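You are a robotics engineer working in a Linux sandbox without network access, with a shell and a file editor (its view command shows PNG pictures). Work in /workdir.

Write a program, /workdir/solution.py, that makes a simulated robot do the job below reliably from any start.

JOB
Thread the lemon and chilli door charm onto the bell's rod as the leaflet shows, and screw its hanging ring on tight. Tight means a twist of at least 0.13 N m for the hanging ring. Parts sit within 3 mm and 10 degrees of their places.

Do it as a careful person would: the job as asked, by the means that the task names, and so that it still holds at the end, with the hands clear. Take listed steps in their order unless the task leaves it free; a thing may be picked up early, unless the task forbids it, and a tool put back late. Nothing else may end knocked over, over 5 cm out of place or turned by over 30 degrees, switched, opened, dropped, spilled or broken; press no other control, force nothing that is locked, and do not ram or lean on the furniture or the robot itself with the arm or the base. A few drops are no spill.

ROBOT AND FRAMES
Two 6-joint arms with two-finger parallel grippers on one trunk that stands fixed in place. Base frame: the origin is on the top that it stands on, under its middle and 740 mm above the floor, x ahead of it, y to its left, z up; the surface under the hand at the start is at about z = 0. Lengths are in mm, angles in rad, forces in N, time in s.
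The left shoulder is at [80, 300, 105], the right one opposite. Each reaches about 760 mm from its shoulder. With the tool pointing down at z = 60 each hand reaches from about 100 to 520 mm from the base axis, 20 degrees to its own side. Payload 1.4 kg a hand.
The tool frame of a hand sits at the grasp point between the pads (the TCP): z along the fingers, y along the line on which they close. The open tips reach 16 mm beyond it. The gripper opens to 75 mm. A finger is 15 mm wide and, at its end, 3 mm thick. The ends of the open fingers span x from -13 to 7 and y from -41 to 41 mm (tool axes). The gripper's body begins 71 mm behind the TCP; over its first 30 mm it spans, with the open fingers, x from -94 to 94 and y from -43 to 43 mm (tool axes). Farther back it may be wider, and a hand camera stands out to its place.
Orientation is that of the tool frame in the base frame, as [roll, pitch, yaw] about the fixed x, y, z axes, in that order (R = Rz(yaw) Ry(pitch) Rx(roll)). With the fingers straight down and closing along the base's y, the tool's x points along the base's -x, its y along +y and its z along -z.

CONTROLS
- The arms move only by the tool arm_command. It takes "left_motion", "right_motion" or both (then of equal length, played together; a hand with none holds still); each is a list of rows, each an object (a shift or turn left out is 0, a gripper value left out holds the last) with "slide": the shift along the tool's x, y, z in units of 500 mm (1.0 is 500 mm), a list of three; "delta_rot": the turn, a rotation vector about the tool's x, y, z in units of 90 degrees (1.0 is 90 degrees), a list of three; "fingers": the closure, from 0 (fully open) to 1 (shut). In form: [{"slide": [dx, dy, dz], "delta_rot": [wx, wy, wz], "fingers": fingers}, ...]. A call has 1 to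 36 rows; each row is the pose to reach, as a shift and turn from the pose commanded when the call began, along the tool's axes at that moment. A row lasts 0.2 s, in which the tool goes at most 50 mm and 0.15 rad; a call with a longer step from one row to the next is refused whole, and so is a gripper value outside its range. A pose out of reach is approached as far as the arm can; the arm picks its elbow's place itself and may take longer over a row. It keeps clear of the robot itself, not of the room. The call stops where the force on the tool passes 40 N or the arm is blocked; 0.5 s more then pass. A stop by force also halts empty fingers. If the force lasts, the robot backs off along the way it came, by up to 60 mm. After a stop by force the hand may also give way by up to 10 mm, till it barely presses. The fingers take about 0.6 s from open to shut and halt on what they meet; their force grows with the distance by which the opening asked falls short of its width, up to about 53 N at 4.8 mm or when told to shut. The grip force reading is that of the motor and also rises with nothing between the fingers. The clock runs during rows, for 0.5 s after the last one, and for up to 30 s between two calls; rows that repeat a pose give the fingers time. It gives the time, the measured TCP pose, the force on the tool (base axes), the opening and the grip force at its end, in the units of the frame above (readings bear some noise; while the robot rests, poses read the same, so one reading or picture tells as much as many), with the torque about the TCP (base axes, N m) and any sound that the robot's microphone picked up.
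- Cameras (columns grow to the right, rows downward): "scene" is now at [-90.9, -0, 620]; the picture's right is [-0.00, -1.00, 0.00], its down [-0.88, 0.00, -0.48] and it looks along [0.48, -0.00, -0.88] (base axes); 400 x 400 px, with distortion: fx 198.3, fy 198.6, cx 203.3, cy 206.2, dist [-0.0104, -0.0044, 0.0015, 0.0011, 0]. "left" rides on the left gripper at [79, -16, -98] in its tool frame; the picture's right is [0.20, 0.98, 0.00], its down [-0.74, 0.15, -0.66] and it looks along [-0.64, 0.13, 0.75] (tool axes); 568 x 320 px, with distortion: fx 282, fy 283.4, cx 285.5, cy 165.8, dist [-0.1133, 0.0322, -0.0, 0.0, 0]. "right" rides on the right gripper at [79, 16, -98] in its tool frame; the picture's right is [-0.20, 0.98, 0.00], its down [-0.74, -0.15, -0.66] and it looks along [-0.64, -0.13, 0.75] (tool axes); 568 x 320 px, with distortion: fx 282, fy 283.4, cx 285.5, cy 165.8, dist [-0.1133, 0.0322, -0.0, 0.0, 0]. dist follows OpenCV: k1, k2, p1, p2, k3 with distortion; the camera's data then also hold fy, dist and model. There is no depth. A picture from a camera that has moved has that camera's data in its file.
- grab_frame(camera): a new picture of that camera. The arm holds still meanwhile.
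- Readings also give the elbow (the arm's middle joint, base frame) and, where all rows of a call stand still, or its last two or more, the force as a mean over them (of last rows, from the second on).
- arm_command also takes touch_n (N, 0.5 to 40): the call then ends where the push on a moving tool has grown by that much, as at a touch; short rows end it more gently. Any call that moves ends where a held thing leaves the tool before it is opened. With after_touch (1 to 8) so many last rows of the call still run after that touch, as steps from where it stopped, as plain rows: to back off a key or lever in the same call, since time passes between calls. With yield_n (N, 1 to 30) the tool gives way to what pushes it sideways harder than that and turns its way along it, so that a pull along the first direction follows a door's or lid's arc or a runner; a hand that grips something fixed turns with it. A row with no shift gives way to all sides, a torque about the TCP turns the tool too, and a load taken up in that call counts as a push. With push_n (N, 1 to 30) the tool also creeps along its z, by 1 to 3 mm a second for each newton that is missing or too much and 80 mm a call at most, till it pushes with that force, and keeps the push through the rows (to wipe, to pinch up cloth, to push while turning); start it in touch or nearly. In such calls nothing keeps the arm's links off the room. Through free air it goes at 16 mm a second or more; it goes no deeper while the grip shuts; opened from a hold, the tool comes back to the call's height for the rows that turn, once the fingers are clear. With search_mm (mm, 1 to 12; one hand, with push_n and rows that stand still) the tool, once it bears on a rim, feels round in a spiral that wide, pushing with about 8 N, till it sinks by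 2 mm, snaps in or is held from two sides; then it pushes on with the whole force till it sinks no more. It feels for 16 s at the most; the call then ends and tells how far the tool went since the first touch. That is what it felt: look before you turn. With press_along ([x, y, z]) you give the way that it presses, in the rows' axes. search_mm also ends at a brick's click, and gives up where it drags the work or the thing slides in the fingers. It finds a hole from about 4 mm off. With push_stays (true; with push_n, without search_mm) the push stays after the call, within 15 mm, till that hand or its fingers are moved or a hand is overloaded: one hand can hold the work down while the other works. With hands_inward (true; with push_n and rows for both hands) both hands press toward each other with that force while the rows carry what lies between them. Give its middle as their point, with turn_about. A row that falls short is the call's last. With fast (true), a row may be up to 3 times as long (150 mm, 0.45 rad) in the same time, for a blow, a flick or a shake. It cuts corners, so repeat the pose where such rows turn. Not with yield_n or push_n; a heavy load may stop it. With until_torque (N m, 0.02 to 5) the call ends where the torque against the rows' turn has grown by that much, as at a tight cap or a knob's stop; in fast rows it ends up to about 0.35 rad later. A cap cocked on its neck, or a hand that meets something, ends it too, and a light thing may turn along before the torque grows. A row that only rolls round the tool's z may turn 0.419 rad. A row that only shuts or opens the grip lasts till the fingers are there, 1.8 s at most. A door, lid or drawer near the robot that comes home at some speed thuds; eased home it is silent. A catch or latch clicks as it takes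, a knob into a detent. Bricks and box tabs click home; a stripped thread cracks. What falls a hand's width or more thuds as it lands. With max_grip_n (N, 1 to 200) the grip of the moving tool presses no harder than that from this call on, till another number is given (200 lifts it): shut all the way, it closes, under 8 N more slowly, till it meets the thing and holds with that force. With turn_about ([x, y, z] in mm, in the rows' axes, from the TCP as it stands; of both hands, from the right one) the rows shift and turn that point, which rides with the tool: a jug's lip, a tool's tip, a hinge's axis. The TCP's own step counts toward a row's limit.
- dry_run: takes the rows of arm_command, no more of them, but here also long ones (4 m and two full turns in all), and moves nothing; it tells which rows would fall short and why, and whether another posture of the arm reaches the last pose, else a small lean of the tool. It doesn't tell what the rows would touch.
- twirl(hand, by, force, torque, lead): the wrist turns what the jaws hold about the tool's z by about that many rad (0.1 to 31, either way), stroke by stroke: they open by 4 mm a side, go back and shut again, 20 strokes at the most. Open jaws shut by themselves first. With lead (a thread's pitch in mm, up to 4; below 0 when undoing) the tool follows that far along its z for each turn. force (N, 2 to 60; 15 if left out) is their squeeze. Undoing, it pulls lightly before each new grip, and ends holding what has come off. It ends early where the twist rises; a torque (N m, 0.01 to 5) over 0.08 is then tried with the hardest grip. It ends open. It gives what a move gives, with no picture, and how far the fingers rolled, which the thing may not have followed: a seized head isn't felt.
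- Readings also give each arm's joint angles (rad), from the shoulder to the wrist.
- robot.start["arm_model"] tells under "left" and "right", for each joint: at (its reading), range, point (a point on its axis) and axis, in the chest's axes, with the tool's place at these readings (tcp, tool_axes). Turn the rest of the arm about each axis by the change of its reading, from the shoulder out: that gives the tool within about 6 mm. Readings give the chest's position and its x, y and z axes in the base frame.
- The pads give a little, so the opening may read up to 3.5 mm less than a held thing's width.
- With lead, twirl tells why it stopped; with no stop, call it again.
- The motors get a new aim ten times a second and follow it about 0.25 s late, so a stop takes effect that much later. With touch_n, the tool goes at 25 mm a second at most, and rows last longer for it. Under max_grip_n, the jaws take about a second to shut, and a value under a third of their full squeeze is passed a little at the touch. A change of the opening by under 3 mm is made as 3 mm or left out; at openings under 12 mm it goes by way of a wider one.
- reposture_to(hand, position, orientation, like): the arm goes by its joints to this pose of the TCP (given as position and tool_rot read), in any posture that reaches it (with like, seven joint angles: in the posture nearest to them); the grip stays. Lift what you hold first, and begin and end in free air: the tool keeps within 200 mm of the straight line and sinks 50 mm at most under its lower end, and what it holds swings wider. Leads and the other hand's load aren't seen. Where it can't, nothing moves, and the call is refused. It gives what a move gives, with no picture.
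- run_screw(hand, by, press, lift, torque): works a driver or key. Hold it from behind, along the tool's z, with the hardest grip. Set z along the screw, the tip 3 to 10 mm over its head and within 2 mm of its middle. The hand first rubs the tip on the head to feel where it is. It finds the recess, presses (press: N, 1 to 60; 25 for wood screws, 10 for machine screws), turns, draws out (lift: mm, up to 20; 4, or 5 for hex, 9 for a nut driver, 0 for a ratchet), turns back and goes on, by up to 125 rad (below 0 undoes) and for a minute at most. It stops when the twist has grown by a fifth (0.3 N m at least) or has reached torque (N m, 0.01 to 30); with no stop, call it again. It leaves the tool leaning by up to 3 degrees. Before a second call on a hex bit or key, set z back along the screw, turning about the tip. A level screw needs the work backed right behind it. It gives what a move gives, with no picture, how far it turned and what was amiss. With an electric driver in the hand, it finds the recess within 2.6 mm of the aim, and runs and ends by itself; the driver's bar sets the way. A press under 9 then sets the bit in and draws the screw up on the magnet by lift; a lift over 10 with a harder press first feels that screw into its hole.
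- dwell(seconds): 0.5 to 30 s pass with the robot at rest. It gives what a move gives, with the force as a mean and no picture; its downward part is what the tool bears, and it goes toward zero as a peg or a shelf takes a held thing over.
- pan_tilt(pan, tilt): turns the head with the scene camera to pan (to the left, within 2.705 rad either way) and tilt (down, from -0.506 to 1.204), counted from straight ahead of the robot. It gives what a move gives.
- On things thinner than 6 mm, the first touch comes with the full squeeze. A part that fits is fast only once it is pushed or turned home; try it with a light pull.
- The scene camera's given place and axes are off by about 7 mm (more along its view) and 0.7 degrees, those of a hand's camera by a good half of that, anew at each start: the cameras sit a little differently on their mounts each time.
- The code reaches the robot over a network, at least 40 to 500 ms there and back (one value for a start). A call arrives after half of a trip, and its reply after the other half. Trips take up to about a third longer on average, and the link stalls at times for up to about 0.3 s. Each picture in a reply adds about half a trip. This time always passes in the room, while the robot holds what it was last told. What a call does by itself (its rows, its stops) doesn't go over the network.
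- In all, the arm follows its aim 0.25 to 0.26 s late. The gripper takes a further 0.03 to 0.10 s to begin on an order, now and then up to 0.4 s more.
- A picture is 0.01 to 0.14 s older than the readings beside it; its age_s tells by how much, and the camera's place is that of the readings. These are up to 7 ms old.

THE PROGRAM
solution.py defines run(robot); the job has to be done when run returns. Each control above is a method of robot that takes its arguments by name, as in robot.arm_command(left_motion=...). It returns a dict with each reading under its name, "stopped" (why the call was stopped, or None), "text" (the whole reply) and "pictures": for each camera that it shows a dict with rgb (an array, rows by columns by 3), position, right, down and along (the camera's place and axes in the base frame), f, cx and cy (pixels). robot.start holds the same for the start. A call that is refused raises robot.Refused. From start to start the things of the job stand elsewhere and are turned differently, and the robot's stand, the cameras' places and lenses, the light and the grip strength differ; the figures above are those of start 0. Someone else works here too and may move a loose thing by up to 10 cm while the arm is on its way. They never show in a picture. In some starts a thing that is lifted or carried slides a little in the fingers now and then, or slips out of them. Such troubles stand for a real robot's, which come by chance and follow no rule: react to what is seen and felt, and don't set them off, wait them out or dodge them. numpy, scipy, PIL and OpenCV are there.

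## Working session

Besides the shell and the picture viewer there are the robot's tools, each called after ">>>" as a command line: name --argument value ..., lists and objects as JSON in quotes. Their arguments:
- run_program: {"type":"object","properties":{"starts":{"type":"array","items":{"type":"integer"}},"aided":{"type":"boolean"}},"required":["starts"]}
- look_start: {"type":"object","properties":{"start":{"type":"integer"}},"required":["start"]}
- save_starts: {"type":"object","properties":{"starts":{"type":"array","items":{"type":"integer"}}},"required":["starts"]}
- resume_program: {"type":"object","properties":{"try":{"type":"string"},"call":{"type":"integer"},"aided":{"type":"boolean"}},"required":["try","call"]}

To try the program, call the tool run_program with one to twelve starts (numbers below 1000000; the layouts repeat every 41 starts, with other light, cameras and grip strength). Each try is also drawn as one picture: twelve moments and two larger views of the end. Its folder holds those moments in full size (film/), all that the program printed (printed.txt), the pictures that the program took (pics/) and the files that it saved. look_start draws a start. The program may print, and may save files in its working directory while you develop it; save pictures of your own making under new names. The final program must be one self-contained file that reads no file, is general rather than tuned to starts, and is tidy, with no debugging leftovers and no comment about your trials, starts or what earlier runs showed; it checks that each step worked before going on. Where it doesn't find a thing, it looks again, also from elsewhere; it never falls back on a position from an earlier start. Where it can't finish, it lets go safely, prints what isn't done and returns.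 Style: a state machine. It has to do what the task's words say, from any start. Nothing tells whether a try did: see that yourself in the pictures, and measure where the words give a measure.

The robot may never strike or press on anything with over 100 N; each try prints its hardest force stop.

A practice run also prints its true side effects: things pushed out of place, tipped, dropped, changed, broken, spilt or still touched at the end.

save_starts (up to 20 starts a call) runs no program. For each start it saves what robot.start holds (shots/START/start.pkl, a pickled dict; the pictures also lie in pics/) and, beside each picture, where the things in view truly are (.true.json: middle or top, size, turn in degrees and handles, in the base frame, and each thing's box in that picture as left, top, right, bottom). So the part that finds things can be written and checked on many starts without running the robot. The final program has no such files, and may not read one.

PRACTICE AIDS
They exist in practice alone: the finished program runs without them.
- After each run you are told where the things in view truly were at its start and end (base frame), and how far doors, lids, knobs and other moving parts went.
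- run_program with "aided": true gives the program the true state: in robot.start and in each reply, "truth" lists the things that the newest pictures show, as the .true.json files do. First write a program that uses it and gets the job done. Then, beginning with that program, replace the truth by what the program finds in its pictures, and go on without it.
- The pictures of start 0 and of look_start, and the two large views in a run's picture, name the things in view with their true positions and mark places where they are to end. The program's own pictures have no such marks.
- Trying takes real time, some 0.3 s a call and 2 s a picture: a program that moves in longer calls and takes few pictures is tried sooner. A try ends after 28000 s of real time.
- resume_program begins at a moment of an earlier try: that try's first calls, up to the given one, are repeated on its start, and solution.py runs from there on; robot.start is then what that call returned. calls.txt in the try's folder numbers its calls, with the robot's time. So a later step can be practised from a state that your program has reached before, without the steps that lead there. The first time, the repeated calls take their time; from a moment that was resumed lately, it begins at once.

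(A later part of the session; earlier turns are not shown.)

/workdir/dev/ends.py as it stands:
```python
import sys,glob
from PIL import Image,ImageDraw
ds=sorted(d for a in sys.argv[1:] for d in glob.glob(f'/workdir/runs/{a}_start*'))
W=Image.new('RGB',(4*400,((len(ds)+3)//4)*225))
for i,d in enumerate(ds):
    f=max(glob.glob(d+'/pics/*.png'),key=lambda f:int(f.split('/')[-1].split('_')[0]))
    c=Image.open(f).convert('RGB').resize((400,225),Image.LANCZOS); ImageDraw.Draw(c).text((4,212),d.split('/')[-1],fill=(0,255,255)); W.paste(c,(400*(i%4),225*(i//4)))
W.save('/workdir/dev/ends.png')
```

>>> run_program --starts '[549,550,551,552,553,554,555,556,557,558,559,560]'

```text
start 549: the program ran to its end; ended at 1412 s after 651 calls; force stops 0; side effects: none; picture: runs/063_start549/film.png
truly, at the start (base frame, mm): resin lemon middle [365.0, 337.0, 35.0], turned 86.0 degrees; resin chilli middle [185.0, -68.0, 7.0], turned -74.0 degrees; resin chilli middle [369.0, -41.0, 11.0], turned -91.0 degrees; resin chilli middle [281.0, -49.0, 11.0], turned 90.0 degrees; resin chilli middle [327.0, -43.0, 11.0], turned -82.0 degrees; resin chilli middle [409.0, -41.0, 11.0], turned 98.0 degrees; hanging ring middle [211.0, 272.0, 12.0], turned -13.0 degrees; lemon board middle [300.0, 342.0, 12.0], turned -100.0 degrees; bell rod middle [286.0, 140.0, 114.0], turned -90.0 degrees; threading block middle [286.0, 140.0, 14.0], turned -90.0 degrees; charm leaflet middle [575.0, 137.0, 133.0], turned -90.0 degrees; chilli tray middle [325.0, -45.0, 6.0], turned -86.0 degrees
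truly, at the end (base frame, mm): resin lemon middle [287.0, 140.0, 101.0], turned 43.0 degrees; resin chilli middle [290.0, 137.0, 161.0], turned -77.0 degrees; resin chilli middle [286.0, 144.0, 147.0], turned 78.0 degrees; resin chilli middle [288.0, 136.0, 189.0], turned -102.0 degrees; resin chilli middle [285.0, 143.0, 175.0], turned 93.0 degrees; resin chilli middle [289.0, 136.0, 133.0], turned -91.0 degrees; hanging ring middle [287.0, 141.0, 217.0], turned -32.0 degrees; lemon board middle [300.0, 342.0, 12.0], turned -100.0 degrees; bell rod middle [287.0, 141.0, 114.0], turned -90.0 degrees; threading block middle [286.0, 140.0, 14.0], turned -90.0 degrees
The charm is threaded and its ring is tight.

start 550: the program ran to its end; ended at 1368 s after 622 calls; force stops 0; side effects: none; picture: runs/063_start550/film.png
truly, at the start (base frame, mm): coal bead middle [308.0, 283.0, 18.0], turned -96.0 degrees; resin lemon middle [251.0, 170.0, 35.0], turned 51.0 degrees; resin chilli middle [242.0, -158.0, 11.0], turned -84.0 degrees; resin chilli middle [371.0, -159.0, 11.0], turned -95.0 degrees; resin chilli middle [281.0, -161.0, 11.0], turned 86.0 degrees; resin chilli middle [328.0, -159.0, 11.0], turned -86.0 degrees; resin chilli middle [410.0, -161.0, 11.0], turned 94.0 degrees; hanging ring middle [326.0, 329.0, 12.0], turned 174.0 degrees; lemon board middle [292.0, 245.0, 12.0], turned -95.0 degrees; chilli tray middle [326.0, -160.0, 6.0], turned -90.0 degrees; charm leaflet middle [566.0, 169.0, 133.0], turned -88.0 degrees; bell rod middle [286.0, 40.0, 114.0], turned -90.0 degrees; threading block middle [286.0, 40.0, 14.0], turned -90.0 degrees
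truly, at the end (base frame, mm): resin lemon middle [286.0, 39.0, 101.0], turned -49.0 degrees; resin chilli middle [289.0, 36.0, 133.0], turned -92.0 degrees; resin chilli middle [285.0, 43.0, 175.0], turned 93.0 degrees; resin chilli middle [289.0, 36.0, 161.0], turned -78.0 degrees; resin chilli middle [286.0, 44.0, 147.0], turned 78.0 degrees; resin chilli middle [288.0, 36.0, 189.0], turned -100.0 degrees; hanging ring middle [287.0, 39.0, 217.0], turned -66.0 degrees; lemon board middle [292.0, 245.0, 12.0], turned -95.0 degrees; chilli tray middle [327.0, -160.0, 6.0], turned -90.0 degrees
The charm is threaded and its ring is tight.

start 551: the program ran to its end; ended at 1502 s after 654 calls; force stops 0; side effects: none; picture: runs/063_start551/film.png
truly, at the start (base frame, mm): coal bead middle [314.0, 126.0, 18.0], turned -166.0 degrees; resin lemon middle [362.0, 210.0, 35.0], turned 73.0 degrees; resin chilli middle [170.0, -245.0, 9.0], turned -54.0 degrees; resin chilli middle [371.0, -259.0, 11.0], turned -95.0 degrees; resin chilli middle [281.0, -261.0, 11.0], turned 86.0 degrees; resin chilli middle [328.0, -259.0, 11.0], turned -86.0 degrees; resin chilli middle [410.0, -261.0, 11.0], turned 94.0 degrees; hanging ring middle [333.0, 41.0, 6.0], turned -72.0 degrees; chilli tray middle [326.0, -260.0, 6.0], turned -90.0 degrees; lemon board middle [296.0, 140.0, 12.0], turned -90.0 degrees; charm leaflet middle [604.0, -118.0, 133.0], turned -89.0 degrees; bell rod middle [286.0, -60.0, 114.0], turned -90.0 degrees; threading block middle [286.0, -60.0, 14.0], turned -90.0 degrees
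truly, at the end (base frame, mm): resin lemon middle [287.0, -59.0, 101.0], turned 69.0 degrees; resin chilli middle [288.0, -63.0, 189.0], turned -102.0 degrees; resin chilli middle [285.0, -56.0, 175.0], turned 92.0 degrees; resin chilli middle [289.0, -63.0, 133.0], turned -92.0 degrees; resin chilli middle [286.0, -55.0, 147.0], turned 77.0 degrees; resin chilli middle [290.0, -63.0, 161.0], turned -79.0 degrees; hanging ring middle [287.0, -59.0, 217.0], turned -63.0 degrees; chilli tray middle [327.0, -260.0, 6.0], turned -90.0 degrees; lemon board middle [296.0, 141.0, 12.0], turned -90.0 degrees
The charm is threaded and its ring is tight.

start 552: the program ran to its end; ended at 1537 s after 656 calls; force stops 0; side effects: none; picture: runs/063_start552/film.png
truly, at the start (base frame, mm): coal bead middle [265.0, 179.0, 18.0], turned 81.0 degrees; resin lemon middle [310.0, 270.0, 35.0], turned -99.0 degrees; resin chilli middle [192.0, -158.0, 11.0], turned -84.0 degrees; resin chilli middle [321.0, -159.0, 11.0], turned -95.0 degrees; resin chilli middle [231.0, -161.0, 11.0], turned 86.0 degrees; resin chilli middle [278.0, -159.0, 11.0], turned -86.0 degrees; resin chilli middle [360.0, -161.0, 11.0], turned 94.0 degrees; hanging ring middle [230.0, 296.0, 16.0], turned 89.0 degrees; lemon board middle [241.0, 250.0, 12.0], turned -95.0 degrees; chilli tray middle [276.0, -160.0, 6.0], turned -90.0 degrees; charm leaflet middle [550.0, 106.0, 133.0], turned -93.0 degrees; bell rod middle [236.0, 40.0, 114.0], turned -90.0 degrees; threading block middle [236.0, 40.0, 14.0], turned -90.0 degrees
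truly, at the end (base frame, mm): coal bead middle [236.0, 41.0, 68.0], turned 140.0 degrees; resin lemon middle [237.0, 41.0, 101.0], turned -99.0 degrees; resin chilli middle [240.0, 38.0, 161.0], turned -76.0 degrees; resin chilli middle [235.0, 45.0, 175.0], turned 95.0 degrees; resin chilli middle [239.0, 38.0, 133.0], turned -91.0 degrees; resin chilli middle [236.0, 45.0, 147.0], turned 79.0 degrees; resin chilli middle [238.0, 37.0, 189.0], turned -102.0 degrees; hanging ring middle [237.0, 41.0, 217.0], turned -67.0 degrees; lemon board middle [241.0, 250.0, 12.0], turned -95.0 degrees; chilli tray middle [276.0, -160.0, 6.0], turned -90.0 degrees
The charm is threaded and its ring is tight.

start 553: the program ran to its end; ended at 1413 s after 678 calls; force stops 0; side effects: none; picture: runs/063_start553/film.png
truly, at the start (base frame, mm): resin lemon middle [348.0, 326.0, 35.0], turned -137.0 degrees; resin chilli middle [246.0, -83.0, 11.0], turned 86.0 degrees; resin chilli middle [371.0, -59.0, 11.0], turned -95.0 degrees; resin chilli middle [170.0, -95.0, 7.0], turned -112.0 degrees; resin chilli middle [328.0, -59.0, 11.0], turned -86.0 degrees; resin chilli middle [410.0, -61.0, 11.0], turned 94.0 degrees; hanging ring middle [285.0, 426.0, 9.0], turned 124.0 degrees; lemon board middle [281.0, 328.0, 12.0], turned -87.0 degrees; bell rod middle [286.0, 140.0, 114.0], turned -90.0 degrees; threading block middle [286.0, 140.0, 14.0], turned -90.0 degrees; charm leaflet middle [572.0, 162.0, 133.0], turned -88.0 degrees; chilli tray middle [326.0, -60.0, 6.0], turned -90.0 degrees
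truly, at the end (base frame, mm): coal bead middle [286.0, 140.0, 68.0], turned 68.0 degrees; resin lemon middle [286.0, 140.0, 101.0], turned 112.0 degrees; resin chilli middle [289.0, 137.0, 161.0], turned -70.0 degrees; resin chilli middle [283.0, 143.0, 175.0], turned 102.0 degrees; resin chilli middle [288.0, 136.0, 133.0], turned -81.0 degrees; resin chilli middle [284.0, 143.0, 147.0], turned 86.0 degrees; resin chilli middle [287.0, 136.0, 189.0], turned -100.0 degrees; hanging ring middle [286.0, 140.0, 217.0], turned -1.0 degrees; lemon board middle [281.0, 328.0, 12.0], turned -87.0 degrees; bell rod middle [286.0, 140.0, 114.0], turned -82.0 degrees; threading block middle [286.0, 140.0, 14.0], turned -90.0 degrees
The charm is threaded and its ring is tight.

start 554: the program ran to its end; ended at 1464 s after 697 calls; force stops 0; side effects: none; picture: runs/063_start554/film.png
truly, at the start (base frame, mm): coal bead middle [214.0, 297.0, 18.0], turned 132.0 degrees; resin lemon middle [309.0, 271.0, 35.0], turned -67.0 degrees; resin chilli middle [118.0, -148.0, 7.0], turned 88.0 degrees; resin chilli middle [321.0, -159.0, 11.0], turned -95.0 degrees; resin chilli middle [231.0, -161.0, 11.0], turned 86.0 degrees; resin chilli middle [278.0, -159.0, 11.0], turned -86.0 degrees; resin chilli middle [360.0, -161.0, 11.0], turned 94.0 degrees; hanging ring middle [157.0, 260.0, 12.0], turned -51.0 degrees; lemon board middle [250.0, 244.0, 12.0], turned -85.0 degrees; chilli tray middle [276.0, -160.0, 6.0], turned -90.0 degrees; charm leaflet middle [546.0, 102.0, 133.0], turned -92.0 degrees; bell rod middle [236.0, 40.0, 114.0], turned -90.0 degrees; threading block middle [236.0, 40.0, 14.0], turned -90.0 degrees
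truly, at the end (base frame, mm): coal bead middle [236.0, 41.0, 68.0], turned 155.0 degrees; resin lemon middle [236.0, 41.0, 101.0], turned -60.0 degrees; resin chilli middle [239.0, 38.0, 161.0], turned -76.0 degrees; resin chilli middle [234.0, 45.0, 175.0], turned 96.0 degrees; resin chilli middle [238.0, 37.0, 133.0], turned -89.0 degrees; resin chilli middle [235.0, 45.0, 147.0], turned 81.0 degrees; resin chilli middle [237.0, 37.0, 189.0], turned -101.0 degrees; hanging ring middle [236.0, 41.0, 217.0], turned -64.0 degrees; lemon board middle [250.0, 244.0, 12.0], turned -85.0 degrees; chilli tray middle [276.0, -160.0, 6.0], turned -90.0 degrees
The charm is threaded and its ring is tight.

start 555: the program ran to its end; ended at 1378 s after 667 calls; force stops 0; side effects: none; picture: runs/063_start555/film.png
truly, at the start (base frame, mm): coal bead middle [285.0, 190.0, 18.0], turned 5.0 degrees; resin lemon middle [373.0, 270.0, 35.0], turned 25.0 degrees; resin chilli middle [171.0, -148.0, 7.0], turned 78.0 degrees; resin chilli middle [371.0, -159.0, 11.0], turned -95.0 degrees; resin chilli middle [281.0, -161.0, 11.0], turned 86.0 degrees; resin chilli middle [328.0, -159.0, 11.0], turned -86.0 degrees; resin chilli middle [410.0, -161.0, 11.0], turned 94.0 degrees; hanging ring middle [383.0, 187.0, 16.0], turned -166.0 degrees; lemon board middle [306.0, 237.0, 12.0], turned -86.0 degrees; chilli tray middle [326.0, -160.0, 6.0], turned -90.0 degrees; charm leaflet middle [586.0, -88.0, 133.0], turned -83.0 degrees; bell rod middle [286.0, 40.0, 114.0], turned -90.0 degrees; threading block middle [286.0, 40.0, 14.0], turned -90.0 degrees
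truly, at the end (base frame, mm): coal bead middle [287.0, 41.0, 68.0], turned -10.0 degrees; resin lemon middle [287.0, 41.0, 101.0], turned -108.0 degrees; resin chilli middle [288.0, 37.0, 189.0], turned -101.0 degrees; resin chilli middle [285.0, 44.0, 175.0], turned 94.0 degrees; resin chilli middle [290.0, 38.0, 161.0], turned -77.0 degrees; resin chilli middle [286.0, 45.0, 147.0], turned 79.0 degrees; resin chilli middle [289.0, 37.0, 133.0], turned -92.0 degrees; hanging ring middle [287.0, 41.0, 217.0], turned -63.0 degrees; lemon board middle [306.0, 237.0, 12.0], turned -86.0 degrees; chilli tray middle [326.0, -160.0, 6.0], turned -90.0 degrees
The charm is threaded and its ring is tight.

start 556: the program ran to its end; ended at 1607 s after 742 calls; force stops 0; side effects: none; picture: runs/063_start556/film.png
truly, at the start (base frame, mm): resin lemon middle [281.0, 325.0, 35.0], turned 134.0 degrees; resin chilli middle [173.0, -44.0, 7.0], turned 104.0 degrees; resin chilli middle [371.0, -59.0, 11.0], turned -95.0 degrees; resin chilli middle [281.0, -61.0, 11.0], turned 86.0 degrees; resin chilli middle [328.0, -59.0, 11.0], turned -86.0 degrees; resin chilli middle [410.0, -61.0, 11.0], turned 94.0 degrees; hanging ring middle [210.0, 268.0, 9.0], turned 22.0 degrees; lemon board middle [296.0, 340.0, 12.0], turned -90.0 degrees; charm leaflet middle [576.0, 204.0, 133.0], turned -94.0 degrees; bell rod middle [286.0, 140.0, 114.0], turned -90.0 degrees; threading block middle [286.0, 140.0, 14.0], turned -90.0 degrees; chilli tray middle [326.0, -60.0, 6.0], turned -90.0 degrees
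truly, at the end (base frame, mm): resin lemon middle [287.0, 141.0, 101.0], turned 70.0 degrees; resin chilli middle [288.0, 137.0, 189.0], turned -100.0 degrees; resin chilli middle [285.0, 144.0, 175.0], turned 97.0 degrees; resin chilli middle [290.0, 138.0, 161.0], turned -75.0 degrees; resin chilli middle [286.0, 145.0, 147.0], turned 80.0 degrees; resin chilli middle [289.0, 137.0, 133.0], turned -90.0 degrees; hanging ring middle [287.0, 140.0, 217.0], turned -58.0 degrees; lemon board middle [297.0, 341.0, 12.0], turned -90.0 degrees; bell rod middle [287.0, 140.0, 114.0], turned -87.0 degrees; threading block middle [286.0, 140.0, 14.0], turned -90.0 degrees; charm leaflet middle [576.0, 204.0, 133.0], turned -94.0 degrees
PICK: the fingers did not close on the hanging ring
FIND: the hanging ring could not be measured
The charm is threaded and its ring is tight.

start 557: the program ran to its end; ended at 1401 s after 640 calls; force stops 0; side effects: none; picture: runs/063_start557/film.png
truly, at the start (base frame, mm): resin lemon middle [313.0, 410.0, 35.0], turned -103.0 degrees; resin chilli middle [250.0, -50.0, 11.0], turned -93.0 degrees; resin chilli middle [371.0, -59.0, 11.0], turned -95.0 degrees; resin chilli middle [175.0, -164.0, 7.0], turned -68.0 degrees; resin chilli middle [328.0, -59.0, 11.0], turned -86.0 degrees; resin chilli middle [410.0, -61.0, 11.0], turned 94.0 degrees; hanging ring middle [221.0, 271.0, 16.0], turned -170.0 degrees; lemon board middle [288.0, 342.0, 12.0], turned -93.0 degrees; bell rod middle [286.0, 140.0, 114.0], turned -90.0 degrees; threading block middle [286.0, 140.0, 14.0], turned -90.0 degrees; charm leaflet middle [590.0, 171.0, 133.0], turned -88.0 degrees; chilli tray middle [326.0, -60.0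, 6.0], turned -90.0 degrees
truly, at the end (base frame, mm): resin lemon middle [286.0, 141.0, 101.0], turned 139.0 degrees; resin chilli middle [289.0, 138.0, 161.0], turned -77.0 degrees; resin chilli middle [285.0, 145.0, 147.0], turned 79.0 degrees; resin chilli middle [289.0, 137.0, 133.0], turned -90.0 degrees; resin chilli middle [284.0, 144.0, 175.0], turned 95.0 degrees; resin chilli middle [288.0, 137.0, 189.0], turned -101.0 degrees; hanging ring middle [287.0, 140.0, 217.0], turned -49.0 degrees; lemon board middle [288.0, 342.0, 12.0], turned -93.0 degrees; bell rod middle [287.0, 140.0, 114.0], turned -89.0 degrees; threading block middle [286.0, 140.0, 14.0], turned -90.0 degrees
The charm is threaded and its ring is tight.

start 558: the program ran to its end; ended at 1466 s after 693 calls; force stops 0; side effects: none; picture: runs/063_start558/film.png
truly, at the start (base frame, mm): coal bead middle [251.0, 313.0, 18.0], turned -84.0 degrees; resin lemon middle [311.0, 314.0, 35.0], turned -120.0 degrees; resin chilli middle [242.0, -158.0, 11.0], turned -84.0 degrees; resin chilli middle [371.0, -159.0, 11.0], turned -95.0 degrees; resin chilli middle [177.0, -186.0, 7.0], turned -81.0 degrees; resin chilli middle [328.0, -159.0, 11.0], turned -86.0 degrees; resin chilli middle [410.0, -161.0, 11.0], turned 94.0 degrees; hanging ring middle [315.0, 180.0, 16.0], turned 56.0 degrees; lemon board middle [298.0, 235.0, 12.0], turned -84.0 degrees; chilli tray middle [326.0, -160.0, 6.0], turned -90.0 degrees; bell rod middle [286.0, 40.0, 114.0], turned -90.0 degrees; threading block middle [286.0, 40.0, 14.0], turned -90.0 degrees; charm leaflet middle [578.0, 14.0, 133.0], turned -89.0 degrees
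truly, at the end (base frame, mm): resin lemon middle [287.0, 41.0, 101.0], turned -99.0 degrees; resin chilli middle [290.0, 38.0, 161.0], turned -70.0 degrees; resin chilli middle [286.0, 45.0, 147.0], turned 85.0 degrees; resin chilli middle [289.0, 37.0, 133.0], turned -85.0 degrees; resin chilli middle [284.0, 44.0, 175.0], turned 101.0 degrees; resin chilli middle [288.0, 37.0, 189.0], turned -99.0 degrees; hanging ring middle [287.0, 40.0, 217.0], turned -40.0 degrees; lemon board middle [298.0, 235.0, 12.0], turned -84.0 degrees; chilli tray middle [326.0, -160.0, 6.0], turned -90.0 degrees
PICK: the fingers met something on their way to the red chilli
The charm is threaded and its ring is tight.

start 559: the program ran to its end; ended at 1391 s after 647 calls; force stops 0; side effects: none; picture: runs/063_start559/film.png
truly, at the start (base frame, mm): coal bead middle [272.0, 322.0, 18.0], turned -150.0 degrees; resin lemon middle [360.0, 298.0, 35.0], turned -95.0 degrees; resin chilli middle [167.0, -175.0, 7.0], turned 100.0 degrees; resin chilli middle [371.0, -159.0, 11.0], turned -95.0 degrees; resin chilli middle [281.0, -161.0, 11.0], turned 86.0 degrees; resin chilli middle [328.0, -159.0, 11.0], turned -86.0 degrees; resin chilli middle [410.0, -161.0, 11.0], turned 94.0 degrees; hanging ring middle [371.0, 208.0, 14.0], turned 75.0 degrees; lemon board middle [295.0, 259.0, 12.0], turned -91.0 degrees; chilli tray middle [326.0, -160.0, 6.0], turned -90.0 degrees; bell rod middle [286.0, 40.0, 114.0], turned -90.0 degrees; threading block middle [286.0, 40.0, 14.0], turned -90.0 degrees; charm leaflet middle [572.0, 41.0, 133.0], turned -92.0 degrees
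truly, at the end (base frame, mm): coal bead middle [286.0, 41.0, 68.0], turned 120.0 degrees; resin lemon middle [287.0, 41.0, 101.0], turned -169.0 degrees; resin chilli middle [288.0, 37.0, 189.0], turned -100.0 degrees; resin chilli middle [285.0, 44.0, 175.0], turned 96.0 degrees; resin chilli middle [290.0, 38.0, 161.0], turned -76.0 degrees; resin chilli middle [285.0, 45.0, 147.0], turned 81.0 degrees; resin chilli middle [289.0, 38.0, 133.0], turned -90.0 degrees; hanging ring middle [286.0, 41.0, 217.0], turned -28.0 degrees; lemon board middle [295.0, 259.0, 12.0], turned -91.0 degrees; chilli tray middle [326.0, -160.0, 6.0], turned -90.0 degrees
The charm is threaded and its ring is tight.

start 560: the program ran to its end; ended at 1522 s after 677 calls; force stops 0; side effects: none; picture: runs/063_start560/film.png
truly, at the start (base frame, mm): coal bead middle [266.0, 264.0, 18.0], turned -29.0 degrees; resin chilli middle [173.0, -185.0, 7.0], turned 89.0 degrees; resin chilli middle [371.0, -159.0, 11.0], turned -95.0 degrees; resin chilli middle [281.0, -161.0, 11.0], turned 86.0 degrees; resin chilli middle [328.0, -159.0, 11.0], turned -86.0 degrees; resin chilli middle [410.0, -161.0, 11.0], turned 94.0 degrees; hanging ring middle [363.0, 237.0, 12.0], turned 108.0 degrees; lemon board middle [277.0, 240.0, 12.0], turned -85.0 degrees; chilli tray middle [326.0, -160.0, 6.0], turned -90.0 degrees; charm leaflet middle [574.0, -65.0, 133.0], turned -89.0 degrees; bell rod middle [286.0, 40.0, 114.0], turned -90.0 degrees; threading block middle [286.0, 40.0, 14.0], turned -90.0 degrees
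truly, at the end (base frame, mm): coal bead middle [286.0, 40.0, 68.0], turned 26.0 degrees; resin lemon middle [285.0, 40.0, 101.0], turned 60.0 degrees; resin chilli middle [288.0, 37.0, 161.0], turned -78.0 degrees; resin chilli middle [284.0, 44.0, 147.0], turned 78.0 degrees; resin chilli middle [286.0, 36.0, 189.0], turned -102.0 degrees; resin chilli middle [283.0, 43.0, 175.0], turned 93.0 degrees; resin chilli middle [287.0, 36.0, 133.0], turned -91.0 degrees; hanging ring middle [286.0, 40.0, 217.0], turned -49.0 degrees; lemon board middle [277.0, 240.0, 12.0], turned -85.0 degrees; chilli tray middle [326.0, -160.0, 6.0], turned -90.0 degrees
The charm is threaded and its ring is tight.
```

```bash
cd /workdir && grep -n -i -E "leaflet|STACK|yaw" solution.py | head -40; python dev/ends.py 063
```

```text
5:leaflet's order.  One hand threads the part while the other hand's camera watches the rod.
236:        return wrap(self.zero + np.stack([d1, d2, d3, pitch - d2 - d3, d5, d6], axis=-1))
351:        self.colour, self.corners, self.facing = colour, np.vstack(pieces), facing
361:    return np.vstack([box([*-half, bevel], [*half, top - bevel]),
373:    return np.vstack([hoop(z * Z, Z, radius, count) for radius, z in profile])
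381:    return [np.vstack(pair) for pair in zip(hoops, hoops[1:])]
399:# Block, board, tray and leaflet have their origin on the table and y toward the back wall.
408:TRAY = [Shape(steel, [np.vstack([hoop([*(corner * (TRAY_HALF - 12)), z], Z, radius)
413:BELL_BALLS = np.vstack([[[0, 0, 28, 28], [0, 0, 43, 20]],
418:LEAFLET_SIZE, LEAFLET_FOOT, LEAFLET_LEAN = np.array([420.0, 297.0]), -96.0, 30.5 * DEG
419:LEAFLET_CARD = pose(rot(X, -LEAFLET_LEAN), LEAFLET_FOOT * Y)
420:LEAFLET_PRINT = """
483:    balls = np.vstack([POD, STEM, (POD[2:-1] + POD[3:]) / 2])
501:            [], np.vstack([[[0, 0, 0, 7.6]], EYE[1:-2:2]]),
502:            np.vstack([[[0, 0, 0, 7.2]], EYE[1:-2:2]]), 6.5,
507:# The leaflet's steps: the part, the height at which its middle comes to rest on the rod, and for
508:# a chilli its turn about the rod, as the leaflet's view from above shows it.
509:Step = namedtuple("Step", "kind seat yaw")
551:        pieces += [np.vstack(pair) for pair in zip(cuts, cuts[1:])]
557:    roots = [np.vstack([box([-75, side * (width / 2 + 5), -72], [9, side * (width / 2 + 18), -57]),
572:    return np.vstack(rows)
583:    return np.vstack([finger, finger * [1, -1, 1, 1], rail, motor, stalk,
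628:        bent += np.stack([2 * p1 * x * y + p2 * (r + 2 * x * x),
818:TABLE_SPOTS = np.stack(grid(np.arange(-100, 680, 40.0), np.arange(-680, 681, 40.0), [0.0]), axis=1)
831:        hand = np.vstack([hand, carried])
875:        self.block = self.rod = self.board = self.tray = self.leaflet = None
898:    def leaflet_gap(self, points):
899:        x, y, z = np.moveaxis(mapped(inverse(self.leaflet), points), -1, 0)
900:        face = z * np.sin(LEAFLET_LEAN) - (y - LEAFLET_FOOT) * np.cos(LEAFLET_LEAN)
901:        return np.maximum.reduce([face, np.abs(x) - LEAFLET_SIZE[0] / 2, z - 265])
920:                self.leaflet_gap(points) - 6, slab_gap(self.block, BLOCK_HALF, BLOCK_TOP, points)]
935:        return np.minimum(solid, ball_gap(balls, np.vstack(others)))
944:        others = np.vstack([others, *arm_balls(other, np.atleast_2d(other_q), as_read=True)])
987:    def on_rod(self, height, yaw):
988:        """Poses on the rod; the yaw counts from the block's x axis."""
989:        return pose(axes(self.block) @ rot(Z, yaw), mapped(self.rod, np.multiply.outer(height, Z)))
991:    def yaw_of(self, T):
1128:        poses = arm.reading(np.vstack([np.linspace(arm.q, q[0], 8)[1:-1], q]))
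1162:        way = np.vstack([joint_line(arm, a, b, 28, 0.1) for a, b in zip(nodes, nodes[1:])])
1164:            passed = np.vstack([nodes[0], way])[:np.argmin(norm(way - arm.q)) + 1]
```

View /workdir/runs/063_start553/film.png

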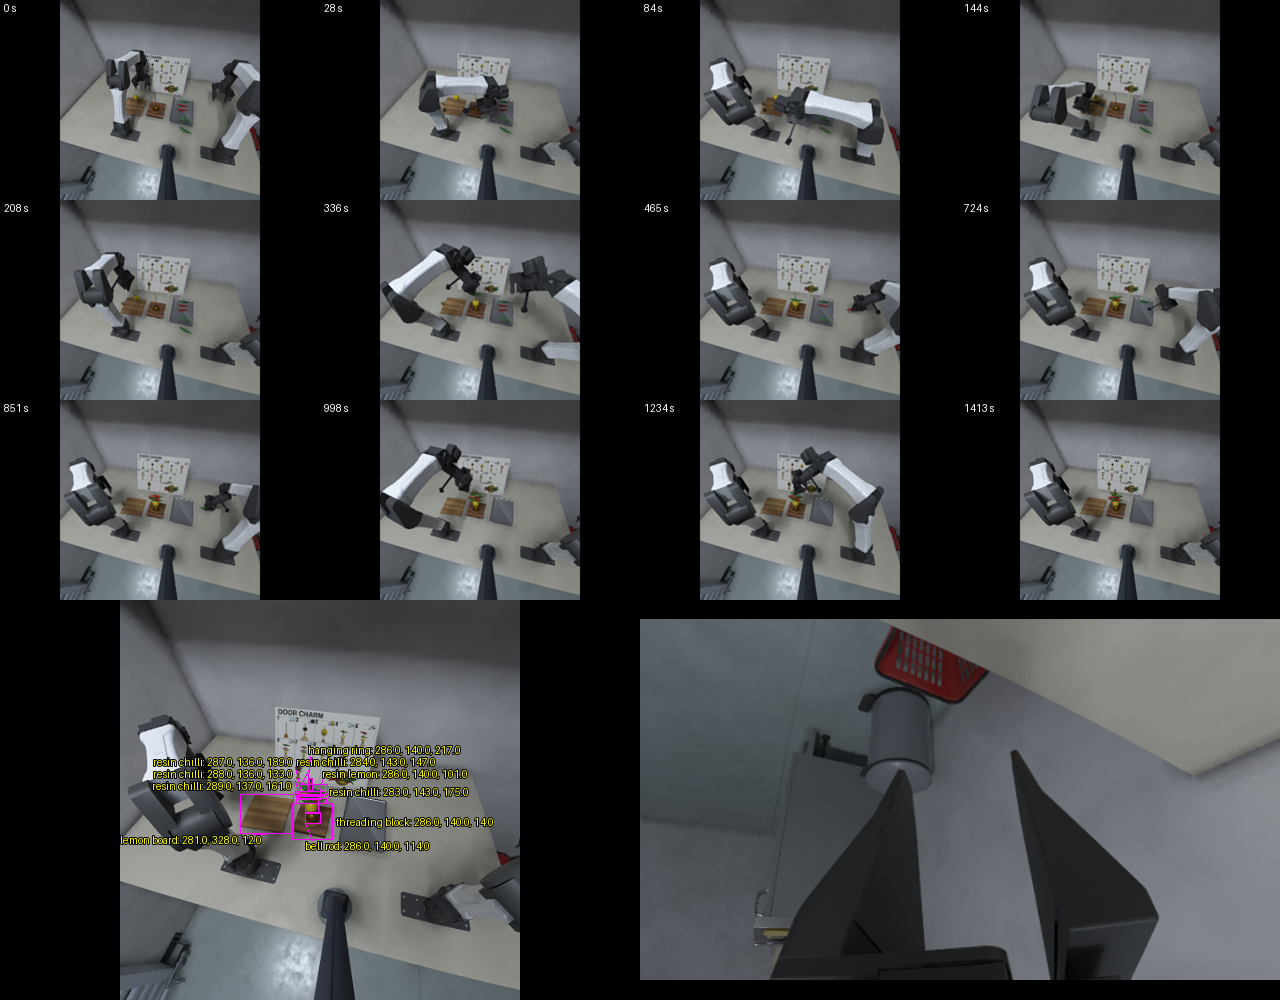

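```bash
cd /workdir && sed -n 478,522p solution.py; grep -n -E "^class |^    def |^def " solution.py | sed -n '/class Job/,$p'
```

```text
    return pose(rot(X, tilt * DEG) @ rot(Z, spin * DEG), height[:, None] * Z)


def chilli(name, colour):
    pod = [np.clip(piece, [-99, -99, -7], [99, 99, 7]) for piece in tube(POD)]
    balls = np.vstack([POD, STEM, (POD[2:-1] + POD[3:]) / 2])
    balls[:, 3] = np.clip(balls[:, 3], 2, 7.5)
    rests = [(7, 0, 0), (9, -56, 0), (9, -124, 0), (7, 180, 0), (8, 130, 0), (8, 90, 0), (8, 50, 0)]
    return Kind(name, [Shape(colour, pod), Shape(green, tube(STEM))], [], balls,
                POD[[4, 1, 2, 3, 5, 6, 7, 8, 9]], 7.0, resting(*rests), False)


BEAD = Kind("coal bead", [Shape(black, [lathe((6, -8), (11.5, -4), (11.5, 4), (6, 8))])],
            mouths(pitch_dark, 3.7, 7.2), np.c_[hoop(0 * Z, Z, 4.5, 6), np.full(6, 7.7)],
            np.array([[0, 0, 0, 10.3]]), 8.0,
            resting((8, 0, 0), (10.5, 45, 0), (11.3, 90, 0)), True)
LEMON = Kind("lemon", [Shape(yellow, [lathe(*[(22.65 * np.cos(a) ** 0.85, 25.7 * np.sin(a))
                                              for a in np.linspace(-1.38, 1.38, 17)])])],
             mouths(shade, 3.7, 23.8), balls_along(-3 * Z, 3 * Z, 22.5, 2),
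             np.array([[0, 0, 0, 22.6]]), 25.0,
             resting((25, 0, 0), (24, 50, 0), (22.4, 90, 0)), True)
CHILLIES = GREEN, RED = chilli("green chilli", green), chilli("red chilli", red)
RING = Kind("hanging ring", [Shape(brass, [lathe((7.45, -6.5), (7.45, 7.2))] + tube(EYE)[1:-1])],
            [], np.vstack([[[0, 0, 0, 7.6]], EYE[1:-2:2]]),
            np.vstack([[[0, 0, 0, 7.2]], EYE[1:-2:2]]), 6.5,
            resting((8.4, 100, 0), (8.6, 78, 0), (14, 120, 0), (11, 105, 45), (11, 105, -45),
                    (6.5, 0, 0)), False)
KINDS = [LEMON, RED, GREEN, RING, BEAD]

# The leaflet's steps: the part, the height at which its middle comes to rest on the rod, and for
# a chilli its turn about the rod, as the leaflet's view from above shows it.
Step = namedtuple("Step", "kind seat yaw")
STEPS = [Step(BEAD, 68.0, None), Step(LEMON, 101.0, None), Step(GREEN, 133.0, 1 * DEG),
         Step(RED, 147.0, 170 * DEG), Step(GREEN, 161.0, 15.5 * DEG),
         Step(RED, 175.0, 186.5 * DEG), Step(GREEN, 189.0, -7 * DEG), Step(RING, 205.5, None)]
RING_DRAG = -3 * DEG                  # how far the ring takes the top chilli along as it seats
TIGHT_NM = 0.13
FLIP, HALF_TURN = pose(rot(X, np.pi)), pose(rot(Z, np.pi))


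def look_alikes(kind, count):
    """Turns of a part that change nothing; count is the number of spins for a round one."""
    if not kind.round:
        return np.array([np.eye(4), HALF_TURN][:1 + (kind is RING)])
    spins = pose(rot(Z, np.arange(count) * 2 * np.pi / count))
2524:class Job:
2532:    def __init__(self, robot):
2547:    def run(self):
2562:    def step(self):
2565:    def survey(self):
2579:    def calibrate(self):
2604:    def find(self):
2628:    def pick(self):
2636:    def check_grasp(self):
2643:    def pass_over(self):
2652:    def lay_down(self):
2664:    def line_up(self):
2672:    def thread(self):
2678:    def check(self):
2695:    def turn_wanted(self, step, part):
2698:    def push_down(self):
2706:    def straighten(self):
2721:    def run_down(self):
2738:    def tighten(self):
2751:    def square_up(self):
2762:    def recover(self):
2782:    def note_loss(self, arm):
2791:    def give_up(self):
2802:    def clear(self):
2815:def run(robot):
```

```bash
cd /workdir && grep -n -E "^class |^# ---" solution.py; ls runs/063_start553 runs/063_start553/pics | tail -30
```

```text
24:class Setback(Exception):
32:# ------------------------------------------------------------------------------ geometry
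153:# ------------------------------------------------------------------------------ arm model
161:class Arm:
290:# ------------------------------------------------------------------------------ colours
342:# ------------------------------------------------------------------------------ shapes
344:class Shape:
398:# ------------------------------------------------------------------------------ the things
454:class Kind:
526:class Part:
540:# ------------------------------------------------------------------------------ the hands
587:# ------------------------------------------------------------------------------ pictures
597:class View:
737:# ------------------------------------------------------------------------------ outline fit
739:class Body:
812:# ------------------------------------------------------------------------------ free space
870:class Room:
1063:# ------------------------------------------------------------------------------ moving and looking
1082:class Rig:
1224:# ------------------------------------------------------------------------------ the big things
1348:# ------------------------------------------------------------------------------ calibration
1433:# ------------------------------------------------------------------------------ the small parts
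1594:class Scout:
1739:# ------------------------------------------------------------------------------ planning grasps
1847:class Planner:
2066:# ------------------------------------------------------------------------------ handling parts
2074:class Hands:
2360:# ------------------------------------------------------------------------------ screwing
2362:class Screwing:
2500:# ------------------------------------------------------------------------------ the job
2502:class State(enum.Enum):
2524:class Job:
680_right.json
680_right.png
682_right.json
682_right.png
684_right.json
684_right.png
692_right.json
692_right.png
694_right.json
694_right.png
696_right.json
696_right.png
704_right.json
704_right.png
706_right.json
706_right.png
709_right.json
709_right.png
717_right.json
717_right.png
719_right.json
719_right.png
721_right.json
721_right.png
729_right.json
729_right.png
731_right.json
731_right.png
733_right.json
733_right.png
```

```bash
cd /workdir && sed -n 2360,2816p solution.py
```

```text
# ------------------------------------------------------------------------------ screwing

class Screwing:
    """Turns the threaded ring by its eye, up to a quarter of a turn at a stroke.

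    The bell stands loose in the block.  Once the ring is seated, the whole charm turns with it,
    unless the bell is pressed down hard enough to hold against the twist.
    """

    TILT, OPENING, SWEEP = 50 * DEG, 45.0, 45 * DEG
    PAD = np.array([0, 0, 7.0])       # deep enough for the eye's rim not to roll off the fingers
    LIGHT_N, HARDEST_GRIP_N = 2.5, 200

    def __init__(self, rig):
        self.rig, self.room = rig, rig.room
        self.arm, self.middle = self.best_stand()
        self.azimuth = None           # the hand's, while it is at the ring
        self.idle_twist = []          # what the arm's friction alone makes the twist read
        self.run = 0.0                # how far the ring has been screwed on

    @property
    def ring(self):
        return self.room.threaded[-1]

    @property
    def chilli(self):
        return self.room.threaded[-2]

    def eye(self):
        return mapped(self.ring.pose, EYE_MIDDLE)

    def tools(self, azimuth):
        R = tool_axes(azimuth, self.TILT)
        return pose(R, self.eye() - turned(R, self.PAD))

    def commands(self, arm, azimuth, push):
        return arm.pushing(arm.solve(self.tools(azimuth)), self.eye(), np.multiply.outer(push, -Z))

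    def best_stand(self):
        """The arm, and the azimuth round which its strokes have the most room."""
        options = []
        for arm, aside in itertools.product(self.room.arms, np.arange(-20, 21, 10) * DEG):
            middle = heading(self.eye() - arm.point[0]) + aside
            azimuth = middle + np.linspace(-1.15, 1.15, 7) * self.SWEEP
            q = arm.solve(self.tools(azimuth))
            if self.room.spare(arm, q, self.OPENING, [self.ring]).min() > 0:
                pressing = self.commands(arm, azimuth, np.full(7, 16.0))
                merit = ease(arm, q).min() + ease(arm, pressing, -1).min() - abs(aside)
                options.append((merit, arm, middle))
        merit, arm, middle = max(options, key=lambda option: option[0], default=(-np.inf, 0, 0))
        if not np.isfinite(merit):
            raise Setback("neither hand has room to turn the ring")
        return arm, middle

    def go_to(self, azimuth, shake=0.0):
        """Bring the open fingers round the ring's eye, from the given side."""
        rig, arm = self.rig, self.arm
        if not arm.way_out:
            rig.park(self.room.other(arm))
            rig.set_opening(arm, self.OPENING)
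            rig.travel(arm, arm.solve(self.stand_off(azimuth)), shake=0)
            self.azimuth = azimuth
        count = int(abs(azimuth - self.azimuth) / (7.5 * DEG)) + 2
        arm.way_out = [self.stand_off(azimuth)]
        way = self.tools(np.linspace(self.azimuth, azimuth, count))
        if not rig.glide(arm, *way, mm=10, rad=0.14, shake=shake):
            raise Setback(f"the {arm.name} hand was stopped on its way to the ring")
        self.azimuth = azimuth

    def stand_off(self, azimuth):
        return shifted(self.tools(azimuth) @ pose(p=-25 * Z), 20 * Z)

    def grip_azimuth(self, way=-1):
        """From where the fingers meet the eye squarely, for a stroke in the given way (+ or -)."""
        ideal = self.middle - way * (self.SWEEP - 38 * DEG)
        return ideal + wrap(4 * (heading(self.ring.pose[:3, 0]) - ideal)) / 4

    def lies_for_tightening(self):
        """Whether the next stroke is a long one, with the fingers on the eye's faces."""
        azimuth = self.grip_azimuth()
        return (abs(np.cos(heading(self.ring.pose[:3, 0]) - azimuth)) > 0.7
                and azimuth > self.middle + 25 * DEG)

    def sight(self):
        """Measure ring and top chilli from three sides; returns how far the charm has turned."""
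        room, views = self.room, []
        before = room.yaw_of(self.chilli.pose)
        for aside in (-self.SWEEP, 0, self.SWEEP):
            self.go_to(self.middle + aside)
            views.append(self.rig.look(self.arm))
        for part, count in ((self.ring, 18), (self.chilli, 36)):
            seen = find_on_rod(views, room, part.kind, [part.pose[2, 3]],
                               np.arange(count) * 10 * DEG)
            if seen.score < (0.5 if part is self.ring else 0.3):
                raise Setback(f"the {part.kind.name} does not show at the rod's top")
            if part is self.ring:
                room.move_block(shifted(room.block, place(seen.pose - room.rod) * [1, 1, 0]))
            part.pose = seen.pose
            for view in views:
                view.hide(part.kind.shapes, part.pose)
        turn = wrap(room.yaw_of(self.chilli.pose) - before)
        for part in room.threaded[:-2]:
            part.pose = about(place(room.rod), rot(Z, turn)) @ part.pose
        return turn

    def gap_below(self):
        """The gap between the ring's foot and the top chilli."""
        return (self.ring.pose - self.chilli.pose)[2, 3] - RING.half - self.chilli.kind.half

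    def sweep(self, azimuth, pushes):
        """Turn the gripping hand to an azimuth while its push goes from one force to another."""
        count = int(max(abs(azimuth - self.azimuth) / (5 * DEG), np.ptp(pushes) / 2)) + 1
        way, push = (np.linspace(a, b, count + 1)[1:] for a, b in ((self.azimuth, azimuth), pushes))
        if not self.rig.play(self.arm, self.commands(self.arm, way, push)):
            raise Setback(f"the stroke was stopped: {self.rig.stop}")
        self.azimuth, self.arm.way_out = azimuth, [self.stand_off(azimuth)]

    def stroke(self, angle, push=LIGHT_N):
        """Grip the eye, press and turn it by an angle or as far as the arm goes.

        Returns the twist as it read at the end of the turn, and how far the charm turned along.
        """
        rig, arm, way = self.rig, self.arm, np.sign(angle)
        start = self.grip_azimuth(way)
        angle = way * min(abs(angle), self.SWEEP + way * (self.middle - start))
        self.go_to(start, shake=0.9)
        rig.grip(arm, self.HARDEST_GRIP_N)
        try:
            if arm.width < 2:
                raise Setback("the fingers did not close on the ring")
            self.sweep(start, (0, push))
            self.sweep(start + angle, (push, push))
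            twist = (arm.torque + np.cross(place(arm.tool()) - self.eye(), arm.force) / 1000)[2]
            self.sweep(start + angle, (push, 0))
        finally:
            rig.set_opening(arm, self.OPENING)
        self.run -= angle
        return twist, self.sight()


# ------------------------------------------------------------------------------ the job

class State(enum.Enum):
    SURVEY = enum.auto()              # find the big things from the head
    CALIBRATE = enum.auto()           # find the arms' errors by looking at the block
    FIND = enum.auto()                # find and measure the next part, and plan its way
    PICK = enum.auto()
    CHECK_GRASP = enum.auto()         # see how it sits in the fingers
    PASS_OVER = enum.auto()           # give a chilli that lay rolled over to the other hand
    LAY_DOWN = enum.auto()            # put it where it can be taken better
    LINE_UP = enum.auto()
    THREAD = enum.auto()
    CHECK = enum.auto()               # see how it sits on the rod
    PUSH_DOWN = enum.auto()           # free a part that is stuck above its seat
    STRAIGHTEN = enum.auto()          # turn the threaded chillies as the leaflet shows them
    RUN_DOWN = enum.auto()            # screw the ring down till it is seated
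    TIGHTEN = enum.auto()
    SQUARE_UP = enum.auto()           # turn the charm on till it faces as it did
    RECOVER = enum.auto()
    GIVE_UP = enum.auto()
    CLEAR = enum.auto()               # take the hands away
    DONE = enum.auto()


class Job:
    """The state machine.  Each state is a method that returns the next state."""

    HEAD_POSES = [(0, 1.07), (0.25, 1.0), (-0.25, 1.0), (0, 0.85)]
    MOST_SETBACKS, MOST_STRAIGHTENINGS, MOST_STROKES = 24, 20, 30
    MOST_ASKEW = 5 * DEG
    SLACKS = 0, 0.35, 0.7, 1, 1.3, 2, 2.6, 3.2, 3.8

    def __init__(self, robot):
        self.rig = Rig(robot)
        self.room, self.scout = self.rig.room, Scout(self.rig)
        self.hands = Hands(self.rig, self.scout)
        self.count = 0                # steps whose part has been seen in its place
        self.setbacks = 0             # failures and detours since the last progress
        self.straightenings = 0
        self.failed = None            # the state that met the last setback
        self.last_seen = None         # where the present part was laid down or lost
        self.planner = self.part = self.reach = self.descent = self.screwing = None
        self.purpose = None           # the state for which the present grip is meant
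        self.facing = None            # the top chilli's yaw before the ring was turned
        self.tight = False
        self.remarks = []

    def run(self):
        state = State.SURVEY
        while state is not State.DONE:
            try:
                state = getattr(self, state.name.lower())()
            except Setback as setback:
                print(f"{state.name}: {setback}")
                self.setbacks += setback.weight
                if state is not State.RECOVER:
                    self.failed = state
                state = State.RECOVER
            if self.setbacks > self.MOST_SETBACKS:
                self.setbacks, state = 0, State.GIVE_UP

    @property
    def step(self):
        return STEPS[self.count]

    def survey(self):
        """A first look tells where the arms may go; for the second they are out of the way."""
        rig, room = self.rig, self.room
        if self.setbacks:
            rig.turn_head(*self.HEAD_POSES[self.setbacks % len(self.HEAD_POSES)])
        if room.block is None:
            find_furniture(rig.look_from_head(), room, rig.rng)
        for arm in room.arms:
            rig.park(arm)
        find_furniture(rig.look_from_head(), room, rig.rng)
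        if (room.board is None or room.tray is None) and self.setbacks < 3:
            raise Setback("the board or the tray is not in sight")
        return State.CALIBRATE

    def calibrate(self):
        rig, room, sightings = self.rig, self.room, []
        for arm in room.arms:
            rig.park(room.other(arm))
            sightings += filter(None, [sight_fingers(rig, arm)])
            visited, wanted = [], len(sightings) + 6
            while len(sightings) < wanted:
                q = block_viewpoint(rig, arm, visited)
                if q is None or len(visited) == 10:
                    raise Setback(f"the {arm.name} hand's camera does not find the block")
                visited.append(q)
                rig.travel(arm, q)
                sightings += filter(None, [sight_block(rig, arm)])
                if len(sightings) > wanted - 6:
                    misfits = calibrate(room, sightings)
        if np.median(misfits) > 8:
            raise Setback("the sightings of the block do not agree")
        views = [s.view for s in sightings if s.q is not None]
        for s in sightings:
            if s.q is not None:
                s.view.pose, s.view.spread = s.arm.tool(s.q) @ s.arm.lens, View.SPREAD
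        refine_furniture(views, room, rig.rng)
        self.setbacks = room.caution = 0
        return State.FIND

    def find(self):
        room, kind = self.room, self.step.kind
        if self.planner is None or self.planner.step is not self.step:
            self.planner = Planner(room, self.step)
        planner = self.planner
        home = room.tray if kind in CHILLIES else room.board
        near = place(room.block if home is None else home)
        parts = self.scout.search(kind, near if self.last_seen is None else self.last_seen)
        parts.sort(key=lambda part: -planner.pick_for_rod(part)[0])
        for part in parts:
            self.part = self.scout.inspect(part)
            self.reach = planner.pick_for_rod(self.part)[1]
            # After two failures the straight way and the detours take turns.
            if self.reach and self.reach.cost < 3 and len(planner.failures_at(self.part)) % 4 < 2:
                self.purpose = State.LINE_UP
                return State.PICK
            detours = {State.PASS_OVER: planner.picks_for_passing,
                       State.LAY_DOWN: planner.picks_for_table}
            for slack, self.purpose in itertools.product(self.SLACKS, detours):
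                for _, self.reach in detours[self.purpose](self.part, slack):
                    if self.rig.permits(self.reach):
                        return State.PICK
        raise Setback(f"no {kind.name} can be taken as it lies")

    def pick(self):
        try:
            self.hands.pick(self.part, self.reach)
        except Setback:
            self.planner.failures.append(self.reach)
            raise
        return State.CHECK_GRASP

    def check_grasp(self):
        """A part that doesn't show well is taken anew; failing that, both cameras try for it."""
        shows = self.hands.measure_grasp(self.reach.arm)
        if self.purpose is State.LINE_UP and not shows and self.setbacks < 12:
            return State.LAY_DOWN
        return self.purpose

    def pass_over(self):
        way, reach = self.planner.passing(self.reach.arm, self.rig.rng)
        try:
            self.hands.pass_over(way, reach)
        finally:
            if reach.arm.load:
                self.reach, self.purpose = reach, State.LAY_DOWN
        return State.CHECK_GRASP

    def lay_down(self):
        arm, part, planner = self.reach.arm, self.part, self.planner
        _, reach = planner.set_down(arm, part, inverse(arm.grasp), self.reach.width,
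                                    planner.rest_places(part))
        if reach:
            self.hands.lay_down(reach)
        else:
            self.hands.put_away(arm)
        self.last_seen = place(part.pose)
        self.setbacks += 1
        return State.FIND

    def line_up(self):
        arm = self.reach.arm
        self.descent = self.planner.descent(arm, inverse(arm.grasp), self.reach.width, 0.01)
        if self.descent.top is None:
            return State.LAY_DOWN
        self.hands.line_up(arm, self.descent)
        return State.THREAD

    def thread(self):
        self.hands.thread(self.reach.arm, self.descent)
        if self.screwing:
            self.screwing.run, self.facing = 0.0, None
        return State.CHECK

    def check(self):
        room, step = self.room, self.step
        seen = self.scout.inspect_rod(step, self.reach.arm)
        if seen is None:
            room.threaded.pop()
            room.seen[:], self.last_seen = False, place(room.rod)
            raise Setback(f"the {step.kind.name} is not on the rod")
        self.part = room.threaded[-1] = seen
        if seen.pose[2, 3] > step.seat + 5 + self.setbacks / 6:
            return State.PUSH_DOWN
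        self.count, self.last_seen = self.count + 1, None
        if step.kind is RING:
            return State.STRAIGHTEN if self.facing is None else State.RUN_DOWN
        self.setbacks = room.caution = 0
        askew = abs(self.turn_wanted(step, seen)) > self.MOST_ASKEW
        return State.STRAIGHTEN if askew else State.FIND

    def turn_wanted(self, step, part):
        return 0.0 if step.yaw is None else wrap(step.yaw - self.room.yaw_of(part.pose))

    def push_down(self):
        reach = self.planner.regrip(self.part)
        if reach is None:
            raise Setback(f"the {self.part.kind.name} can't be reached on the rod")
        self.hands.push_down(reach)
        self.setbacks += 1
        return State.CHECK

    def straighten(self):
        """Nudge the lowest chilli that is askew; those above it may ride along."""
        onward = State.FIND if self.count < len(STEPS) else State.RUN_DOWN
        self.straightenings += 1
        if self.straightenings > self.MOST_STRAIGHTENINGS:
            self.remarks.append("the chillies may not all be turned as the leaflet shows")
            return onward
        for step, part in self.scout.inspect_chillies(self.reach.arm):
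            turn = np.clip(self.turn_wanted(step, part), -35 * DEG, 35 * DEG)
            if abs(turn) > self.MOST_ASKEW:
                self.hands.nudge(*plan_nudge(self.room, part, turn))
                part.pose = part.pose @ pose(rot(Z, turn))
                return State.STRAIGHTEN
        return onward

    def run_down(self):
        screwing = self.screwing = self.screwing or Screwing(self.rig)
        screwing.sight()
        if self.facing is None:
            self.facing = self.room.yaw_of(screwing.chilli.pose)
        for _ in range(self.MOST_STROKES):
            twist, turn = screwing.stroke(-np.pi)
            if turn > -12 * DEG:
                screwing.idle_twist.append(twist)
            elif screwing.run > 4 * np.pi or screwing.gap_below() < 1.5:
                return State.TIGHTEN
            else:
                for _ in range(4):
                    screwing.stroke(np.pi)
                raise Setback("the ring bound before it was down")
        raise Setback("the ring does not run down its thread")

    def tighten(self):
        screwing = self.screwing
        for push in (15, 18, 20):
            for _ in range(3):
                if not screwing.lies_for_tightening():
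                    screwing.stroke(-np.pi, 0.5)
            twist, turn = screwing.stroke(-np.pi, push)
            twist -= np.median(screwing.idle_twist or [0.12])
            if turn < -15 * DEG and twist > 1.3 * TIGHT_NM:
                self.tight = True
                return State.SQUARE_UP
        raise Setback(f"the ring took a twist of only {twist:.2f} N m")

    def square_up(self):
        screwing = self.screwing
        if not screwing.arm.way_out:
            screwing.sight()
        for strokes in range(10):
            turn = wrap(self.facing + RING_DRAG - self.room.yaw_of(screwing.chilli.pose))
            if abs(turn) < (2 + strokes / 4) * DEG:
                return State.CLEAR
            screwing.stroke(turn - 2 * np.pi * (turn > 20 * DEG), 0.5)
        raise Setback("the charm does not turn to face as it did")

    def recover(self):
        """Get the hands out of close quarters, and go on from what is in them and on the rod."""
        rig, room = self.rig, self.room
        if self.failed in (State.SURVEY, State.CALIBRATE):
            return State.SURVEY
        for arm in room.arms:
            if arm.load and arm.width < (7 if self.failed is State.THREAD else 2):
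                self.note_loss(arm)
            rig.withdraw(arm)
        for arm in room.arms:
            if arm.load and arm.width > arm.held_width - 4 and self.setbacks % 3:
                return State.CHECK_GRASP
            if arm.load:
                self.hands.put_away(arm)
                self.last_seen = place(self.part.pose)
        if self.tight:
            return State.SQUARE_UP
        self.count = min(self.count, len(STEPS) - 1)
        return State.CHECK if len(room.threaded) > self.count else State.FIND

    def note_loss(self, arm):
        """A part that slipped out lies anywhere below, or on the rod if it was lost over it."""
        self.last_seen = place(arm.tool() @ arm.grasp) * [1, 1, 0]
        self.room.seen[:] = False
        if norm(self.last_seen - place(self.room.rod)) < 12:
            self.rig.set_opening(arm, arm.held_width + LET_GO + 1)
            self.hands.hand_over_to_rod(arm)
        arm.load = None

    def give_up(self):
        for arm in 3 * self.room.arms:
            if arm.load:
                with contextlib.suppress(Setback):
                    self.hands.put_away(arm)
        self.remarks += [f"step {number}, the {step.kind.name}, is not on the rod"
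                         for number, step in enumerate(STEPS, 1)
                         if number > len(self.room.threaded)]
        self.remarks.append("the charm is turned askew" if self.tight else "the ring is not tight")
        return State.CLEAR

    def clear(self):
        for arm in self.room.arms if self.room.block is not None else []:
            try:
                self.rig.park(arm)
            except Setback as setback:
                self.remarks.append(f"a hand may not be clear: {setback}")
        for remark in dict.fromkeys(self.remarks):
            print("Not done:", remark)
        if not self.remarks:
            print("The charm is threaded and its ring is tight.")
        return State.DONE


def run(robot):
    Job(robot).run()
```

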